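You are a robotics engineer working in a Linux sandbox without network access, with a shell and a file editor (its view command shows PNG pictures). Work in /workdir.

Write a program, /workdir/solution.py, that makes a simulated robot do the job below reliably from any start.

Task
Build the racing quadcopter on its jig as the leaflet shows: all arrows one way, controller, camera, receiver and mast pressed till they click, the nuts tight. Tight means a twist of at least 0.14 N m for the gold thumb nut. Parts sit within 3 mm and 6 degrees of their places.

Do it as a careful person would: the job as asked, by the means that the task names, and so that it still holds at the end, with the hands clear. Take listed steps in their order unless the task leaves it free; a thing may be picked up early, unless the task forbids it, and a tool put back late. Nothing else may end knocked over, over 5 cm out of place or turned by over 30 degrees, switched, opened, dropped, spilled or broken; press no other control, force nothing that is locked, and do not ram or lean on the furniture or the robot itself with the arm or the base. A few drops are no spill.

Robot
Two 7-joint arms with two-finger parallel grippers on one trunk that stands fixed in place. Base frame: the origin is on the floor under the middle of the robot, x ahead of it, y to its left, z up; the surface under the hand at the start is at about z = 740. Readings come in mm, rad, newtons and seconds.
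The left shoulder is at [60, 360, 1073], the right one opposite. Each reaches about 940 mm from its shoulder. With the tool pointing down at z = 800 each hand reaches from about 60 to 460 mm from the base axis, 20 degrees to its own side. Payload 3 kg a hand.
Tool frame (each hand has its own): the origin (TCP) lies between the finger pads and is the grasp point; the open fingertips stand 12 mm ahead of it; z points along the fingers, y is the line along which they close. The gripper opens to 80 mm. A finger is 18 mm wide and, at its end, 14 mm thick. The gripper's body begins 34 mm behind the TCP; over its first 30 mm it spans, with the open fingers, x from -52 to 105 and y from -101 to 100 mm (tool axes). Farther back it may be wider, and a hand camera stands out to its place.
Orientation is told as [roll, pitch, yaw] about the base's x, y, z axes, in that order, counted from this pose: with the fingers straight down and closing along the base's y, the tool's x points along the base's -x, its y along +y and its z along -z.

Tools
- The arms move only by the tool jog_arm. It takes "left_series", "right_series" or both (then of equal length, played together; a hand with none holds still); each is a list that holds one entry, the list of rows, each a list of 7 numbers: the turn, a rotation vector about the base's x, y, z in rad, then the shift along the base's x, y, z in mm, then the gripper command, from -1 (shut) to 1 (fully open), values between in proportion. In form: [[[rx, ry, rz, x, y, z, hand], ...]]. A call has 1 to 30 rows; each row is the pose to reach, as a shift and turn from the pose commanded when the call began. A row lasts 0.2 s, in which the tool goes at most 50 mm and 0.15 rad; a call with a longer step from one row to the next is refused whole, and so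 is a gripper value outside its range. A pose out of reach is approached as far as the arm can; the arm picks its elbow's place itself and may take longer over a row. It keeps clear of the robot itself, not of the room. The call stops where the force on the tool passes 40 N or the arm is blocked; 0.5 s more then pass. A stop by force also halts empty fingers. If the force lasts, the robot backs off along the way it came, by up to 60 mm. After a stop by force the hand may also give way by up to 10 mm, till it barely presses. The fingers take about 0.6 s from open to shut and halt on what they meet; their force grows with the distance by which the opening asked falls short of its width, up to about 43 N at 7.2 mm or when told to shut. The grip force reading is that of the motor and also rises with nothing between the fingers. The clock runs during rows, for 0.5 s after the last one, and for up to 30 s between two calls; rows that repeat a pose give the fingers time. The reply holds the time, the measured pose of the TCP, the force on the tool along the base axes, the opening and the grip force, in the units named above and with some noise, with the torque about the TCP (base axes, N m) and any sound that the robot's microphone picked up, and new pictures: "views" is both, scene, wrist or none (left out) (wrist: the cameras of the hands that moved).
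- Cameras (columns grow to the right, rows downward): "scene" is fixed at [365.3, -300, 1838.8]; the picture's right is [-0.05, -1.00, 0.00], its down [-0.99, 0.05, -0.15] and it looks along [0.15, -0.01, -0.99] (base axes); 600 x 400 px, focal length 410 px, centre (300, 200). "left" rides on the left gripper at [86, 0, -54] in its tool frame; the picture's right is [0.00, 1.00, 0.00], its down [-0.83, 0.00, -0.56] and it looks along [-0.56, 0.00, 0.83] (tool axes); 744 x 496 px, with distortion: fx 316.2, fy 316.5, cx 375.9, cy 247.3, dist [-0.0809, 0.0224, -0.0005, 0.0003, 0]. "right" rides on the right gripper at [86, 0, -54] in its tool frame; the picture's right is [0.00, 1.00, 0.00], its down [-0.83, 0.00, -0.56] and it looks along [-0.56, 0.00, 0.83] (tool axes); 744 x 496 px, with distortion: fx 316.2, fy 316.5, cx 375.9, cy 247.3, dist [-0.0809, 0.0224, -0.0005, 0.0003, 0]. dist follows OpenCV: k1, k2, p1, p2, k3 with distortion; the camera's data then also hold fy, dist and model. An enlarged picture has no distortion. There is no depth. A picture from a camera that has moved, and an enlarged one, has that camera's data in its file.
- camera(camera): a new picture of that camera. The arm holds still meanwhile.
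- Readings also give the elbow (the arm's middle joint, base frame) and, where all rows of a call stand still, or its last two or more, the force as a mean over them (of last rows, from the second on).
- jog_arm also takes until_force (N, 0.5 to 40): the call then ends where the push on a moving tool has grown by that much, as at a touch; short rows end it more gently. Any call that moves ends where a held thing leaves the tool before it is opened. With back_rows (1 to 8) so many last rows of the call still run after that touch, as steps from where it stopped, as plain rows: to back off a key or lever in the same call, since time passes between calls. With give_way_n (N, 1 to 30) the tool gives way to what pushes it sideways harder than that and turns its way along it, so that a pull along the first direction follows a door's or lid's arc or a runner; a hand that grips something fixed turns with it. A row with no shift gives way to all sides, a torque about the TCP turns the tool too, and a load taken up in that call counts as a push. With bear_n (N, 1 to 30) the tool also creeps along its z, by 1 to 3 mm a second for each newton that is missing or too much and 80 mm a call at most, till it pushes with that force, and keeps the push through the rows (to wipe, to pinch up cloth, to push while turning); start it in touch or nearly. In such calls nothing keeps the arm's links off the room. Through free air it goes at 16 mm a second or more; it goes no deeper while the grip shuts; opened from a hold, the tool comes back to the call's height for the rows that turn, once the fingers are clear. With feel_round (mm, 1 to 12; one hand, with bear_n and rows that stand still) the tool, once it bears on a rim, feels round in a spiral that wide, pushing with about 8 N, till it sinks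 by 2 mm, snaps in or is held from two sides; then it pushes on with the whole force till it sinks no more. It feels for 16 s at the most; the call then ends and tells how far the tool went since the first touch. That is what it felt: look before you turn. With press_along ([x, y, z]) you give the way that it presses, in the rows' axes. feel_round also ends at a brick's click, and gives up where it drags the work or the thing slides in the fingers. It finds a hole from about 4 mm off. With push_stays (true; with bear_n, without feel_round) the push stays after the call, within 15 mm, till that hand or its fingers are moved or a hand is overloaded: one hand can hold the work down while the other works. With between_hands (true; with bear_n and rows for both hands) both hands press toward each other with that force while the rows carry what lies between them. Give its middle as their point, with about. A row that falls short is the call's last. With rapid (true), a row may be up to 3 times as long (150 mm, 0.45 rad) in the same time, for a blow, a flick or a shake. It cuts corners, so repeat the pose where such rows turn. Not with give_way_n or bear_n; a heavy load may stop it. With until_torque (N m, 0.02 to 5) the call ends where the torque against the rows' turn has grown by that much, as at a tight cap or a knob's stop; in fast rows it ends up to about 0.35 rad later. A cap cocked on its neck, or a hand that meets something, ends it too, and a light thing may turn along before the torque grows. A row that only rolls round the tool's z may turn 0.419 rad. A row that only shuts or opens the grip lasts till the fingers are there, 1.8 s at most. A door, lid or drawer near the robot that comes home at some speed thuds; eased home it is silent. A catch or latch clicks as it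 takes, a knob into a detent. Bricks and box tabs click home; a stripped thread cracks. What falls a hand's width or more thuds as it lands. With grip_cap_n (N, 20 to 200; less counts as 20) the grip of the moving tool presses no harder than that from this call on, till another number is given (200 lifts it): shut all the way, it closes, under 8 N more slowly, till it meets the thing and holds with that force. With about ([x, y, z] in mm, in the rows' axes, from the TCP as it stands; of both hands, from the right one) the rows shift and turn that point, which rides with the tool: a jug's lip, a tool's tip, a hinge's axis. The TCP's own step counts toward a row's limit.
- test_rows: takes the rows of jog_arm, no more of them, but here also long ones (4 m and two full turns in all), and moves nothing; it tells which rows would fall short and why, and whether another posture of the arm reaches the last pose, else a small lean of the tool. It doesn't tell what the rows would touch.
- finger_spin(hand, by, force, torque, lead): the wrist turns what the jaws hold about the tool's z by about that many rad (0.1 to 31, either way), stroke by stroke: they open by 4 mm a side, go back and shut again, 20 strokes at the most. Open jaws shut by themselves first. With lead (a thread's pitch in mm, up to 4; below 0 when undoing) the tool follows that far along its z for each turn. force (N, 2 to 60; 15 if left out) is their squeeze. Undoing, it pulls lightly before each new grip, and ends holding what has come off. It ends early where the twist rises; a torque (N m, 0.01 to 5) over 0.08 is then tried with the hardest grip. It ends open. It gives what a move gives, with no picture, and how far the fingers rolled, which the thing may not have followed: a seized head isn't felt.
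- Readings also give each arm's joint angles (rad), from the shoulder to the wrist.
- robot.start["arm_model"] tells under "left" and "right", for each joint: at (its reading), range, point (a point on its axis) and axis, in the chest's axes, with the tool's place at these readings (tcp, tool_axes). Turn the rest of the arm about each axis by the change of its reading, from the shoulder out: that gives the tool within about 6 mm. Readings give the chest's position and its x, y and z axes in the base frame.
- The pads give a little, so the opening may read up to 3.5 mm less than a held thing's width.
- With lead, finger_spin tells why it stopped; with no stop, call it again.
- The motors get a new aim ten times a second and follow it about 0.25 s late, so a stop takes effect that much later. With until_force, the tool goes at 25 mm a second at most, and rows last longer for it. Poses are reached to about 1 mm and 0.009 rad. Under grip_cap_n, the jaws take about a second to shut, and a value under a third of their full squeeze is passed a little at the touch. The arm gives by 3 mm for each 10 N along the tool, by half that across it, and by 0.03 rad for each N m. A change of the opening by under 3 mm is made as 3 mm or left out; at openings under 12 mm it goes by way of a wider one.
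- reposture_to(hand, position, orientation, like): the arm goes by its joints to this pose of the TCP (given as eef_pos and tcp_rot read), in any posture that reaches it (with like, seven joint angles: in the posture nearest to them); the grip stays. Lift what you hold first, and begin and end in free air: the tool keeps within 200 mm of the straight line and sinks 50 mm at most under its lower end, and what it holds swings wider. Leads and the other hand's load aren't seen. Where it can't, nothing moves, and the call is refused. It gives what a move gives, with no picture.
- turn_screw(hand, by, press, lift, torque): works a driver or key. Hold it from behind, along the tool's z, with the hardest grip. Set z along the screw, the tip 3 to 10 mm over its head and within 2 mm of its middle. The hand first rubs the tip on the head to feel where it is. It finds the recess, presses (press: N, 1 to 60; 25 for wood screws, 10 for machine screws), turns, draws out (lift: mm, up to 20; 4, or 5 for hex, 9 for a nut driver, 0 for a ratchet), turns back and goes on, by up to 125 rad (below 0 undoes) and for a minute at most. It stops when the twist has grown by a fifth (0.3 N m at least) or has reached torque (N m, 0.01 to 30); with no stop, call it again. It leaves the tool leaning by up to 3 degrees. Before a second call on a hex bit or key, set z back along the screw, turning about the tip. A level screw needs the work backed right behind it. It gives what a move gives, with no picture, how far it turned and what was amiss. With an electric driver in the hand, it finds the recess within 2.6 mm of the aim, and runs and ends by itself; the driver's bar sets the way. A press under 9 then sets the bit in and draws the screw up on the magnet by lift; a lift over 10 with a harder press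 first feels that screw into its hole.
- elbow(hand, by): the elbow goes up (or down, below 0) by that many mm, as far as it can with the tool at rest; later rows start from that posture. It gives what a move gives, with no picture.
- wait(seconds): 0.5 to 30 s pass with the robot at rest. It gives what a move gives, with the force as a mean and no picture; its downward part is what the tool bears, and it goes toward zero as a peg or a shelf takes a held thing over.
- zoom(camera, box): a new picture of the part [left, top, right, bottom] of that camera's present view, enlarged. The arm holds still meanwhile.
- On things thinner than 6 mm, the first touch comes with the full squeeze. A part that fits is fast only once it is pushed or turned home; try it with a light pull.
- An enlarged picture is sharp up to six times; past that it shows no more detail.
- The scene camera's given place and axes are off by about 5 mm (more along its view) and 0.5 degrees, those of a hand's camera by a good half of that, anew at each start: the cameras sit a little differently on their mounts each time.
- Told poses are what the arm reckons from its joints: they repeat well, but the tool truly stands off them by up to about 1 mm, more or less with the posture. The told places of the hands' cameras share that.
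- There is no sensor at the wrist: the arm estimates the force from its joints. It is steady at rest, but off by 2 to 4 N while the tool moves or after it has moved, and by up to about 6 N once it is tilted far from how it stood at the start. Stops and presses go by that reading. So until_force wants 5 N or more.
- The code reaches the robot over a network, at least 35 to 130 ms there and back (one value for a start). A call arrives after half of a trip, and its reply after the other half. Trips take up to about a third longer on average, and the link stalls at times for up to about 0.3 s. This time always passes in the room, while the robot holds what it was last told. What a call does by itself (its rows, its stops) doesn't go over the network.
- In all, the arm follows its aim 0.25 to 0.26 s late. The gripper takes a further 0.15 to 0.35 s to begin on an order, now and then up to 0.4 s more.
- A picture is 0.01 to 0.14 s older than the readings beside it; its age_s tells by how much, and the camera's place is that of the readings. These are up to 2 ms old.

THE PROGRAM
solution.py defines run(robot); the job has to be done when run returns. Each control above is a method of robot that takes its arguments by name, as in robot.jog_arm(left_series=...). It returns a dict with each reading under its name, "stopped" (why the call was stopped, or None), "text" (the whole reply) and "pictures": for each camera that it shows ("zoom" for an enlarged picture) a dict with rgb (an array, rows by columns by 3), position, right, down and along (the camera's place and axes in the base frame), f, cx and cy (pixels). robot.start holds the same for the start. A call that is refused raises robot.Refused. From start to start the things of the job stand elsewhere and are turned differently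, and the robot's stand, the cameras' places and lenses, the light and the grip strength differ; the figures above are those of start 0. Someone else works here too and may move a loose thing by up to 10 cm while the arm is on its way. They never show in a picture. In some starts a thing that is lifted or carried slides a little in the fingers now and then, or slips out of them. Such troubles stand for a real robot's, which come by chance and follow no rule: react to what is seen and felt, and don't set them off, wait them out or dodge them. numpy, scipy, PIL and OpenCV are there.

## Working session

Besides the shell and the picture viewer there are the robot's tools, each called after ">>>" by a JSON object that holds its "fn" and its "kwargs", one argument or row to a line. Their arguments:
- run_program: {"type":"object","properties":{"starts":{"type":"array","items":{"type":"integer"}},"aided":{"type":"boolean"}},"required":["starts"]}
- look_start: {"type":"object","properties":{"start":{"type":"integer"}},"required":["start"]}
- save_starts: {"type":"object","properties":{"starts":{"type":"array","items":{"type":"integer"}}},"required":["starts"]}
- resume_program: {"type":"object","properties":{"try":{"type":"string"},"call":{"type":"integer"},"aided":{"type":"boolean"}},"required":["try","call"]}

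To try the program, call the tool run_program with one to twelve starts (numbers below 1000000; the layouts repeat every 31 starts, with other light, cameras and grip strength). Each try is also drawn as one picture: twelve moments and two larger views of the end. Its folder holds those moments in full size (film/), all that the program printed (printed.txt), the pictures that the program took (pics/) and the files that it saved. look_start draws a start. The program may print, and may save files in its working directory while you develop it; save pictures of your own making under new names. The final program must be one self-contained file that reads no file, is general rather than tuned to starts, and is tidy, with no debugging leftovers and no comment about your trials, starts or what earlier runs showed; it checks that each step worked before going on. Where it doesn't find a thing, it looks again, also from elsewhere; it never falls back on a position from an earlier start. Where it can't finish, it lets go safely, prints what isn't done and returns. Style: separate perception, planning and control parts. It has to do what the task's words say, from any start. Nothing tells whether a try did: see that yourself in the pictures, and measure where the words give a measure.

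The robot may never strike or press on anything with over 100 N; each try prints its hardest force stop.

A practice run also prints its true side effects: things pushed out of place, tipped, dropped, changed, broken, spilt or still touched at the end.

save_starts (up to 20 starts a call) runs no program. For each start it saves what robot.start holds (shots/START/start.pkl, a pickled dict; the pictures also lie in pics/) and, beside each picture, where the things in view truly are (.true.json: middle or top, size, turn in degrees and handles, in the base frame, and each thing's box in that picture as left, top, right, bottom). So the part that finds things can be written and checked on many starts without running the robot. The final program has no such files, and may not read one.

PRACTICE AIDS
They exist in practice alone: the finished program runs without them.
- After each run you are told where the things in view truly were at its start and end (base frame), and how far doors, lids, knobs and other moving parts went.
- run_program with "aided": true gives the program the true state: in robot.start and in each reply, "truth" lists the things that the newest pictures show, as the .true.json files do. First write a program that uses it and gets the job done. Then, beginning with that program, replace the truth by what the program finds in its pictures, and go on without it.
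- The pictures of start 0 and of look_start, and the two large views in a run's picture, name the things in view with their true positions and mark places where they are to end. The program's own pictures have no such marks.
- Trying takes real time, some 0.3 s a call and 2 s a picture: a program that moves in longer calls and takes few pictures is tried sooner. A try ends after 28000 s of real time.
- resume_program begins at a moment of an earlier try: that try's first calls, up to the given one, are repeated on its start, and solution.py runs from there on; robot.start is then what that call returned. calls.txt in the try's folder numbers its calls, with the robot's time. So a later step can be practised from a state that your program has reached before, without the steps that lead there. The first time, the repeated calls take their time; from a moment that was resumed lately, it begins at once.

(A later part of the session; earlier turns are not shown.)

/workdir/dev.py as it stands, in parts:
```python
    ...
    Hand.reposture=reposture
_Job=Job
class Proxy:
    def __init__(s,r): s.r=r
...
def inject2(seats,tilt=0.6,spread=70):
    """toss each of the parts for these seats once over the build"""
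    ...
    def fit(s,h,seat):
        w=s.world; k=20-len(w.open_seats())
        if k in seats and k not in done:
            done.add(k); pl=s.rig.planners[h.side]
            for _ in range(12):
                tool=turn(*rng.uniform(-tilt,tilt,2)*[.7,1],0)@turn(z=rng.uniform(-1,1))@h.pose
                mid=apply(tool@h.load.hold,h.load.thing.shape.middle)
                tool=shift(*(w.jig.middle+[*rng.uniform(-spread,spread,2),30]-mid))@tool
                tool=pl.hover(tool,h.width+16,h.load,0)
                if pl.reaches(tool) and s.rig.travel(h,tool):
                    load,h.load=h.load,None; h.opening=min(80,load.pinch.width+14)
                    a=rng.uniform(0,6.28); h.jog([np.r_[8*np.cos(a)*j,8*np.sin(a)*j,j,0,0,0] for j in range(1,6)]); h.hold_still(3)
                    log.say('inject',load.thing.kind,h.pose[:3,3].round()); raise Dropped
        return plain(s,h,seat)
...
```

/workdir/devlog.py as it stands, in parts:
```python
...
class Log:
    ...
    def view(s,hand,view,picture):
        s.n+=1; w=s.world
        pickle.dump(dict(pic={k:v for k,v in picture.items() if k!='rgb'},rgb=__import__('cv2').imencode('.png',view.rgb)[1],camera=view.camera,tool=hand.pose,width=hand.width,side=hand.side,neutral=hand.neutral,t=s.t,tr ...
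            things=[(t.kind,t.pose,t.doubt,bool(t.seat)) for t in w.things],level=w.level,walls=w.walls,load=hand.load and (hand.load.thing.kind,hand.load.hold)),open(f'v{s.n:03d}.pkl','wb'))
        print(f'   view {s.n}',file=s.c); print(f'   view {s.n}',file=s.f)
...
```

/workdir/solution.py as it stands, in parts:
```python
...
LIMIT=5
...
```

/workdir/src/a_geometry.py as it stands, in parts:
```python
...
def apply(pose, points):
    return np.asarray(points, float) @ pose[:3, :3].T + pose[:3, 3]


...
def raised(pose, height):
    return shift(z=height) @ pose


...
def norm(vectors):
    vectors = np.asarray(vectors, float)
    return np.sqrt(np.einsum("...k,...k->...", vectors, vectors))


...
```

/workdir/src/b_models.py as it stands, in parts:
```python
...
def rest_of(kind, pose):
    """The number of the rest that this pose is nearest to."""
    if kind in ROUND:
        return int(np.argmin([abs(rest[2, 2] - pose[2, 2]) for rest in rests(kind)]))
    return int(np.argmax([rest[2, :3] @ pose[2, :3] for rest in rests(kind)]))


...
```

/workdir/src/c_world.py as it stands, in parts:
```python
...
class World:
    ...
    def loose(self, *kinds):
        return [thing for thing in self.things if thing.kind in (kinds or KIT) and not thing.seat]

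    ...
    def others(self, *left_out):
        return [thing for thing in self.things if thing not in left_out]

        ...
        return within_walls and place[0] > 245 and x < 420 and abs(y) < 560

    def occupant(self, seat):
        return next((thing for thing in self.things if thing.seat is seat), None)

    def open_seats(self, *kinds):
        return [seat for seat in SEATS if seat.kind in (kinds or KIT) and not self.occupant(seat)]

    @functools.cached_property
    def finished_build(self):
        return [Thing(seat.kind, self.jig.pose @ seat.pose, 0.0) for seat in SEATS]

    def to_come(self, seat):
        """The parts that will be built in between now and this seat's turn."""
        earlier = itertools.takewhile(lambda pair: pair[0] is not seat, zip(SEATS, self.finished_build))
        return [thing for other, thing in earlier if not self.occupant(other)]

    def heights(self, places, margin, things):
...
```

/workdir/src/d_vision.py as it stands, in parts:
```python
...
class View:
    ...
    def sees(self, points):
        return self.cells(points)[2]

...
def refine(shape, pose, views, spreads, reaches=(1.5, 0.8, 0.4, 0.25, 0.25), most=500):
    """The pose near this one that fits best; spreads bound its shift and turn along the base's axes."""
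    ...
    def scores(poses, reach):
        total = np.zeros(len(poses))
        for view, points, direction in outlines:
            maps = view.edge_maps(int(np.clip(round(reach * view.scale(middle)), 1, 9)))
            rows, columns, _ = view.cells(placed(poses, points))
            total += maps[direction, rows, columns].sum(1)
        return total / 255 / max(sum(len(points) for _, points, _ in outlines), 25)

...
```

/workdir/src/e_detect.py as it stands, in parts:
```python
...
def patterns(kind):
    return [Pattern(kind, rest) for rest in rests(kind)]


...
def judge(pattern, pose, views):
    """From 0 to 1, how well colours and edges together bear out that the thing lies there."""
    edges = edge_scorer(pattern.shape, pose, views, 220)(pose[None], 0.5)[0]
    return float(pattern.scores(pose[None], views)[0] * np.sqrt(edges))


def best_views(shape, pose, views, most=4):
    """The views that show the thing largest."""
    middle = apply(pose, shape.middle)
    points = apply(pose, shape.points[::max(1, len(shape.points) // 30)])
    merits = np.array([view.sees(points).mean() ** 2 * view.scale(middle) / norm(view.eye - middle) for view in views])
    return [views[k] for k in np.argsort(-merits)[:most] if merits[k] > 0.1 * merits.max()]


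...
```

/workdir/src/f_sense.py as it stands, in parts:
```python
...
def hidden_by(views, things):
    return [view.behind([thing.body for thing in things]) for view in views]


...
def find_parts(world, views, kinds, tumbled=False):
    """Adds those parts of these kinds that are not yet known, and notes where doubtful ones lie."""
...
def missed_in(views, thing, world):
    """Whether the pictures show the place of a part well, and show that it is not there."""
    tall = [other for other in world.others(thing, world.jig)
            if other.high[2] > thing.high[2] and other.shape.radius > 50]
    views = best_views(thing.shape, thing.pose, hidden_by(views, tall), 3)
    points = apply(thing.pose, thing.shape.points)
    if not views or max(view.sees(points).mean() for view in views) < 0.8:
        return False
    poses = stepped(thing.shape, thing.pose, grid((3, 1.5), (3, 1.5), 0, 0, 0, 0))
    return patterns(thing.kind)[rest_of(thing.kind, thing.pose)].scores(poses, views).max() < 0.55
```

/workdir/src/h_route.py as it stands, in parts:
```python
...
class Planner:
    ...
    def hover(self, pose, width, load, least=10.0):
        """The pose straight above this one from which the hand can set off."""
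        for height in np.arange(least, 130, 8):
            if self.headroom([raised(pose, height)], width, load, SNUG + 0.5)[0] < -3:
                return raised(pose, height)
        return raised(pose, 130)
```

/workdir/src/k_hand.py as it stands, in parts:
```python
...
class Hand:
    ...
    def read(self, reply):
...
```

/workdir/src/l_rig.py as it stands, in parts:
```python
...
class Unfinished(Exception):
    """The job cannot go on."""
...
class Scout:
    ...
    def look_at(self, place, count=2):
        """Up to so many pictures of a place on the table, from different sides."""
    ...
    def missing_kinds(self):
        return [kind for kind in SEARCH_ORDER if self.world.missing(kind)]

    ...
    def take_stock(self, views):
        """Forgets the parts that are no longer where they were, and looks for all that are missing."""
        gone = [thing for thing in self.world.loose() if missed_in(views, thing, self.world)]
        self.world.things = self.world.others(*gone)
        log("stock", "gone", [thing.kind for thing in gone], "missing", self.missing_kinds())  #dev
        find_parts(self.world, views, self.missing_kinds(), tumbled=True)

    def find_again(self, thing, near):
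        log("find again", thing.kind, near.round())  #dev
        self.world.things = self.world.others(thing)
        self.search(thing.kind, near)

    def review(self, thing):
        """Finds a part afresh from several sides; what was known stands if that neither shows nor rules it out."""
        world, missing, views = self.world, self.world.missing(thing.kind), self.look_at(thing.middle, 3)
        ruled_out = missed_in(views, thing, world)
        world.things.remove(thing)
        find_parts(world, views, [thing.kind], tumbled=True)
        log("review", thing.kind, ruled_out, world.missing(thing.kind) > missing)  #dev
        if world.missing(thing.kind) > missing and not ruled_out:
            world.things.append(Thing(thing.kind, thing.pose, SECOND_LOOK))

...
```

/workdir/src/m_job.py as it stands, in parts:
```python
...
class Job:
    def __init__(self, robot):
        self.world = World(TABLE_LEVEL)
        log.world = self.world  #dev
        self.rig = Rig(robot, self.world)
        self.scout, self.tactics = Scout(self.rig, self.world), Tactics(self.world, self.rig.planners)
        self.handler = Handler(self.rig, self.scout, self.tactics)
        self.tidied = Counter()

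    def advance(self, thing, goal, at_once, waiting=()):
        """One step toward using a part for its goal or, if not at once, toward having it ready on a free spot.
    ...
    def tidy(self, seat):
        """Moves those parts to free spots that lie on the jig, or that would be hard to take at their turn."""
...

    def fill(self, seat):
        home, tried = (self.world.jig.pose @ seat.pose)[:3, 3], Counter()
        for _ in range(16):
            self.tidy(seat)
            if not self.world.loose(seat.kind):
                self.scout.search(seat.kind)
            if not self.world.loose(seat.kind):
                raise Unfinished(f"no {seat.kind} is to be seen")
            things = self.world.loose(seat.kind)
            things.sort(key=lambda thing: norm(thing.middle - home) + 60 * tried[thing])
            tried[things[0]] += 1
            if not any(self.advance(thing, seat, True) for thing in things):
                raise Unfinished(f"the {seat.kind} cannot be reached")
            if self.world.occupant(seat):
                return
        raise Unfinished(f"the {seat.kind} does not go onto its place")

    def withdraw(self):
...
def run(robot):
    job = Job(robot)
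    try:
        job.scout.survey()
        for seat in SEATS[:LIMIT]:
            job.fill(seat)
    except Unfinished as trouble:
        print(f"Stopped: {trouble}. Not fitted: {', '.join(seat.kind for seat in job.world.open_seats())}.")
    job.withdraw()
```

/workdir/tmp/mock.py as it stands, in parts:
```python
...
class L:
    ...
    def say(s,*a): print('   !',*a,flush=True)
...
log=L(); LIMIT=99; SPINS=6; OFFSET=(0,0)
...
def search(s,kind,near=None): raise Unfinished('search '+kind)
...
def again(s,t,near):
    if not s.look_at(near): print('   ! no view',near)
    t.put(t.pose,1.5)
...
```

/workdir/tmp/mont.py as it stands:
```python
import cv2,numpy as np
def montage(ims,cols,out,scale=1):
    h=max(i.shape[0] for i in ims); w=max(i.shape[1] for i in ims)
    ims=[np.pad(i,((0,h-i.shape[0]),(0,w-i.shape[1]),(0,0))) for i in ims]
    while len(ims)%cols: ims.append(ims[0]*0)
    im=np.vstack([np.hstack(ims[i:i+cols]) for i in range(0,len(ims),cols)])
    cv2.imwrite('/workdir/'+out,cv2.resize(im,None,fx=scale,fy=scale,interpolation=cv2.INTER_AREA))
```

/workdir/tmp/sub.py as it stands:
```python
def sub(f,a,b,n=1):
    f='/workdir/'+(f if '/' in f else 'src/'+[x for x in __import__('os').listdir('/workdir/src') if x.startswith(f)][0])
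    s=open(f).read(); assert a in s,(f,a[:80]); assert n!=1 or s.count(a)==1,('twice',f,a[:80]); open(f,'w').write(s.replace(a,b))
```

```bash
cd /workdir/tmp && python3 - <<'EOF'
from sub import sub
sub('f_', '''    return patterns(thing.kind)[rest_of(thing.kind, thing.pose)].scores(poses, views).max() < 0.55
''', '''    return patterns(thing.kind)[rest_of(thing.kind, thing.pose)].scores(poses, views).max() < 0.55


def knocked_off(views, thing, world):
    """Whether the pictures show enough of a part's seat, and show that it no longer sits there."""
    over = [other for other in world.others(thing)
            if other.kind in KIT and (not other.seat or other.low[2] > thing.low[2] + 1)]
    views = best_views(thing.shape, thing.pose, hidden_by(views, over)) if views else []
    if not any(view.sees(apply(thing.pose, thing.shape.points)).mean() > 0.3 for view in views):
        return False
    pose, score = refine(thing.shape, thing.pose, views, [1.5, 1.5, 0.5, 0.01, 0.01, 0.02], (2, 1.2, 0.8), 200)
    log("  on seat?", thing.kind, round(score, 2), round(judge(patterns(thing.kind)[0], pose, views), 2))  #dev
    return score < 0.42 and judge(patterns(thing.kind)[0], pose, views) < 0.3
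''')
sub('l_', '''        find_parts(self.world, views, self.missing_kinds(), tumbled=True)

    def find_again''', '''        find_parts(self.world, views, self.missing_kinds(), tumbled=True)
        self.check_build(views)

    def check_build(self, views):
        """Takes note of parts that have been knocked off the build, as they can be until the deck plate is on."""
        world = self.world
        built = [thing for thing in world.things if thing.seat and world.open_seats("deck plate")]
        large_unseen = any(SHAPES[kind].radius > 50 for kind in self.missing_kinds())  # it might hide the build
        if not large_unseen and any(knocked_off(views, thing, world) for thing in built):
            views = self.look_at(world.jig.middle + 20 * UP, 3)
            off = [thing for thing in built if knocked_off(views, thing, world)]
            log.say("knocked off", [thing.kind for thing in off])  #dev
            world.things = world.others(*(built if world.occupant(SEATS[0]) in off else off))
            find_parts(world, views, self.missing_kinds(), tumbled=True)

    def find_again''')
sub('c_', '''    @functools.cached_property
    def finished_build''', '''    def next_seat(self):
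        return next(iter(self.open_seats()), None)

    @functools.cached_property
    def finished_build''')
sub('m_', '''    def fill(self, seat):
        home, tried = (self.world.jig.pose @ seat.pose)[:3, 3], Counter()
        for _ in range(16):
            self.tidy(seat)
            if not self.world.loose(seat.kind):
                self.scout.search(seat.kind)
            if not self.world.loose(seat.kind):
                raise Unfinished(f"no {seat.kind} is to be seen")
            things = self.world.loose(seat.kind)
            things.sort(key=lambda thing: norm(thing.middle - home) + 60 * tried[thing])
            tried[things[0]] += 1
            if not any(self.advance(thing, seat, True) for thing in things):
                raise Unfinished(f"the {seat.kind} cannot be reached")
            if self.world.occupant(seat):
                return
        raise Unfinished(f"the {seat.kind} does not go onto its place")
''', '''    def work_on(self, seat):
        """One step toward filling the first open seat, unless it turns out that an earlier one is open again."""
        self.tidy(seat)
        if not self.world.loose(seat.kind):
            self.scout.search(seat.kind)
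        if self.world.next_seat() is not seat:
            return
        home, things = (self.world.jig.pose @ seat.pose)[:3, 3], self.world.loose(seat.kind)
        if not things:
            raise Unfinished(f"no {seat.kind} is to be seen")
        things.sort(key=lambda thing: norm(thing.middle - home) + 60 * self.tried[thing, id(seat)])
        self.tried[things[0], id(seat)] += 1
        if not any(self.advance(thing, seat, True) for thing in things):
            raise Unfinished(f"the {seat.kind} cannot be reached")

    def build(self):
        """Fills the seats in their order."""
        steps = Counter()
        while seat := self.world.next_seat():
            if len(SEATS) - len(self.world.open_seats()) >= LIMIT: break  #dev
            steps[id(seat)] += 1
            if steps[id(seat)] > 16:
                raise Unfinished(f"the {seat.kind} does not go onto its place")
            self.work_on(seat)
''')
sub('m_', '''        self.tidied = Counter()
''', '''        self.tidied, self.tried = Counter(), Counter()
''')
sub('m_', '''        for seat in SEATS[:LIMIT]:
            job.fill(seat)
''', '''        job.build()
''')
EOF
cd /workdir; grep -n "fill\b\|\.fill(" -r tmp/mock.py dev.py tmp/load.py | head; cat tmp/mock.py | head -120
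```

```text
tmp/mock.py:57:        for seat in SEATS: J.fill(seat)
"""kinematic stand-in for the robot: python3 tmp/mock.py [-v] layouts"""
exec(open('/workdir/tmp/load.py').read())
V='-v' in sys.argv
class L:
    t=0; notes=[]
    def __call__(s,*a):
        if a[0]=='take' and (a[3]!='direct' or abs(a[7])>8): s.notes.append(f"{a[1].replace(' ','')[:7]}:{a[2][0]}{dict(direct='',skew='~',relay='>')[a[3]]}"+(f"{a[7]}" if abs(a[7])>8 else '')+(f"!{a[9]}" if a[9]>688 else ''))
        if a[0]=='stroke': s.notes.append(f'HOE({a[1]},{norm(a[3]):.0f},{a[4]},{a[5]})')
        if V and a[0] in('take','set down','stroke','blocked','tidy'): print(*a,flush=True)
    def say(s,*a): print('   !',*a,flush=True)
    def __getattr__(s,k): return lambda *a:None
log=L(); LIMIT=99; SPINS=6; OFFSET=(0,0)
def jog(h,steps,**o):
    p0=h.pose; h.stopped=None
    for st in steps:
        q=h.arm.track(h.joints,moved(p0,np.array(st)))
        if q is None or h.arm.slack(q)<-0.9: print('   ! IK fail',h.side,moved(p0,np.array(st))[:3,3]); break
        h.joints=q; h.pose=moved(p0,np.array(st))
    log.t+=.2*len(steps)+.6; h.width=h.opening if h.opening else h.expect
def use(h,tool,**a):
    h.stopped='torque asked for'
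    if tool=='reposture_to':
        q=np.array(a['like']); log.t+=.9+1.31*np.abs(q-h.joints).max(); h.joints=q; h.pose=h.arm.forward(q)[0]; h.stopped=None
        if V and abs(q[2])>.1: print('   swivel',q[2])
Hand.jog=jog; Hand.use=use
_p=Handler.pinch
def pinch(s,h,t,g): h.expect=g.pinch.width-1.5; return _p(s,h,t,g)
Handler.pinch=pinch
def inspect(s,h,t):
    t.put(t.pose,.4)
    for o in s.world.loose():
        if o.doubt>1 and norm(o.middle-t.middle)<45: o.put(o.pose,.8)
    return True
Scout.inspect=inspect; Scout.measure_load=lambda s,h,v=None:True; Scout.finds_seated=lambda *a:True; Scout.take_stock=lambda *a:None
Handler.press_home=lambda *a:True
def search(s,kind,near=None): raise Unfinished('search '+kind)
Scout.search=search
def again(s,t,near):
    if not s.look_at(near): print('   ! no view',near)
    t.put(t.pose,1.5)
Scout.find_again=again; Scout.review=lambda s,t:t.put(t.pose,1.5)
class FV:
    def behind(s,b): return s
Hand.look=lambda h,a=None:FV(); build_fit=lambda w,v:Fit(w.jig.pose,1)
def setup(n):
    global J
    class R: start=pickle.load(open(f'shots/{n}/start.pkl','rb'))
    J=Job(R); d=pickle.load(open(f'worlds/{n}.pkl','rb')); w=J.world
    w.things=[Thing(*t) for t in d['things']]; w.jig=w.things[0]; w.level,w.walls,w.clutter=d['level'],d['walls'],d['clutter']
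    for h in J.rig.hands.values(): h.pose=PARKS[h.side]; h.joints=h.arm.posture(h.pose)
    J.rig.working=None
    return J
if __name__=='__main__':
  for n in [int(a) for a in sys.argv[1:] if a[0]!='-']:
    setup(n); t0=time.time(); log.t=0; log.notes=[]; print('==',n,flush=True)
    try:
        for seat in SEATS: J.fill(seat)
        J.withdraw()
    except Unfinished as e: print('   FAILED',e,20-len(J.world.open_seats()))
    print('  ',' '.join(log.notes),f'sim {log.t:.0f} cpu {time.time()-t0:.0f}',flush=True)
```

```bash
cd /workdir/tmp && python3 - <<'EOF'
from sub import sub
sub('m_', "60 * self.tried[thing, id(seat)])\n        self.tried[things[0], id(seat)] += 1", "60 * self.tried[thing])\n        self.tried[things[0]] += 1")
sub('m_', '''        while seat := self.world.next_seat():
            if len(SEATS) - len(self.world.open_seats()) >= LIMIT: break  #dev
            steps[id(seat)] += 1
            if steps[id(seat)] > 16:
                raise Unfinished(f"the {seat.kind} does not go onto its place")
            self.work_on(seat)
''', '''        while seats := self.world.open_seats():
            if len(SEATS) - len(seats) >= LIMIT: break  #dev
            steps[len(seats)] += 1
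            if steps[len(seats)] > 16:
                raise Unfinished(f"the {seats[0].kind} does not go onto its place")
            self.work_on(seats[0])
''')
sub('m_', "self.world.next_seat() is not seat", "self.world.open_seats()[0] is not seat")
sub('c_', '''    def next_seat(self):
        return next(iter(self.open_seats()), None)

''', '')
sub('tmp/mock.py', "for seat in SEATS: J.fill(seat)", "J.build()")
sub('./dev.py', '''                tool=pl.hover(tool,h.width+16,h.load,0)
''', '''                tool=pl.hover(tool,h.width+16,h.load,0)
                if HIGH: tool=raised(tool,max(0,w.level+92-tool[2,3]))
''')
sub('./dev.py', "_Job=Job\n", "_Job=Job; HIGH=True\n")
EOF
cd /workdir; export OMP_NUM_THREADS=1; cat tmp/load.py; timeout 500 python3 tmp/mock.py 0 3 5
```

```text
import sys,pickle,glob,json,time,os
sys.path[:0]=['/workdir/tmp','/workdir']
log=lambda *a:None
for f_ in sorted(glob.glob('/workdir/src/[a-y]_*.py')): exec(compile(open(f_).read(),f_,'exec'))
from mont import montage
np.set_printoptions(suppress=True,precision=2,linewidth=170)
def campose(p):
    T=np.eye(4); R=np.array([p['right'],p['down'],p['along']]).T; u,_,v=np.linalg.svd(R); T[:3,:3]=u@v; T[:3,3]=p['position']; return T
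def draw(view,items,most=1500,gamma=.7,scale=1):
    im=(255*(view.rgb[:,:,::-1]/255.)**gamma).astype('u1').copy()
    if scale!=1: im=cv2.resize(im,None,fx=scale,fy=scale,interpolation=cv2.INTER_CUBIC)
    for sh,T in items:
        for p in outline(sh,T,view,most)[1]: cv2.circle(im,tuple((((p+.5)*scale-.5)*16).astype(int)),11,(0,255,0),-1,cv2.LINE_AA,4)
    return im
NAMES={'bottom plate':'bottom plate','orange motor arm':'orange arm','white motor arm':'white arm','grey deck plate':'deck plate','blue power board':'power board','purple standoff':'standoff','top plate':'top plate','red flight controller':'controller','yellow nose camera':'camera','green tail receiver':'receiver','white compass mast':'mast','gold thumb nut':'nut'}
def truepose(t):
    k=NAMES[t['name']]; return k,shift(*t['centre'])@turn(0,0,t['yaw']*DEG)@(turn(np.pi/2,0,0) if k=='camera' and t['tilt']>80 else np.eye(4))@shift(*-SHAPES[k].middle)
def vload(run,n):
    d=pickle.load(open(f'/workdir/runs/{run}/v{n:03d}.pkl','rb')); pic=dict(d['pic'],rgb=cv2.imdecode(d['rgb'],1))
    v=View(pic,d['camera'],[(hand_shape(round(d['width'])),d['tool'])],d['neutral'])
    w=World(d['level']); w.walls=d['walls']
    for k,p,db,s in d['things']:
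        t=Thing(k,p,db); t.seat=s or None; w.things.append(t)
    if w.things: w.jig=w.things[0]
    return v,w,d
def vshow(run,ns,out='tmp/o.png',cols=3,over=True):
    ims=[]
    for n in ns:
        v,w,d=vload(run,n); it=[(t.shape,d['tool']@d['load'][1] if d['load'] and False else t.pose) for t in w.things]
        if d['load']: it.append((SHAPES[d['load'][0]],d['tool']@d['load'][1]))
        im=draw(v,it if over else [],400); im=cv2.resize(im,(620,414),interpolation=cv2.INTER_AREA); cv2.putText(im,str(n),(5,20),0,.7,(0,255,255),2); ims.append(im)
    while len(ims)%cols and len(ims)>cols: ims.append(ims[0]*0)
    cv2.imwrite('/workdir/'+out,np.vstack([np.hstack(ims[i:i+cols]) for i in range(0,len(ims),cols)]))
== 0
   bottomp:l>-26 nut:r>49!690 powerbo:r~-15 receive:r~49 camera:r>-26 camera:r>-26 sim 658 cpu 8
== 3
   standof:r> orangea:r40 HOE(nut,104,26,684) bottomp:l> orangea:r> whitear:r> receive:r~49 camera:r>-26 standof:l>-15 nut:l>-15 mast:l> sim 771 cpu 14
== 5
   topplat:r> deckpla:r> nut:r>-15 bottomp:l> powerbo:r> receive:r~40 camera:r> camera:r>49 standof:l> standof:r>-26 nut:r>-15 mast:l>-34 sim 794 cpu 12
```

```bash
cd /workdir && cat > solution.py <<'EOF'
exec(open('/workdir/dev.py').read())
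import os
LIMIT=6
HIGH=int(os.getcwd().split('start')[-1])%3!=1
inject2([1,2,3,4,5])
EOF
ls runs | tail -3; ls runs/036 | head -3; ls runs/036/* -d | head
```

```text
036_start230
036_start231
036_start233
ls: cannot access 'runs/036': No such file or directory
ls: cannot access 'runs/036/*': No such file or directory
```

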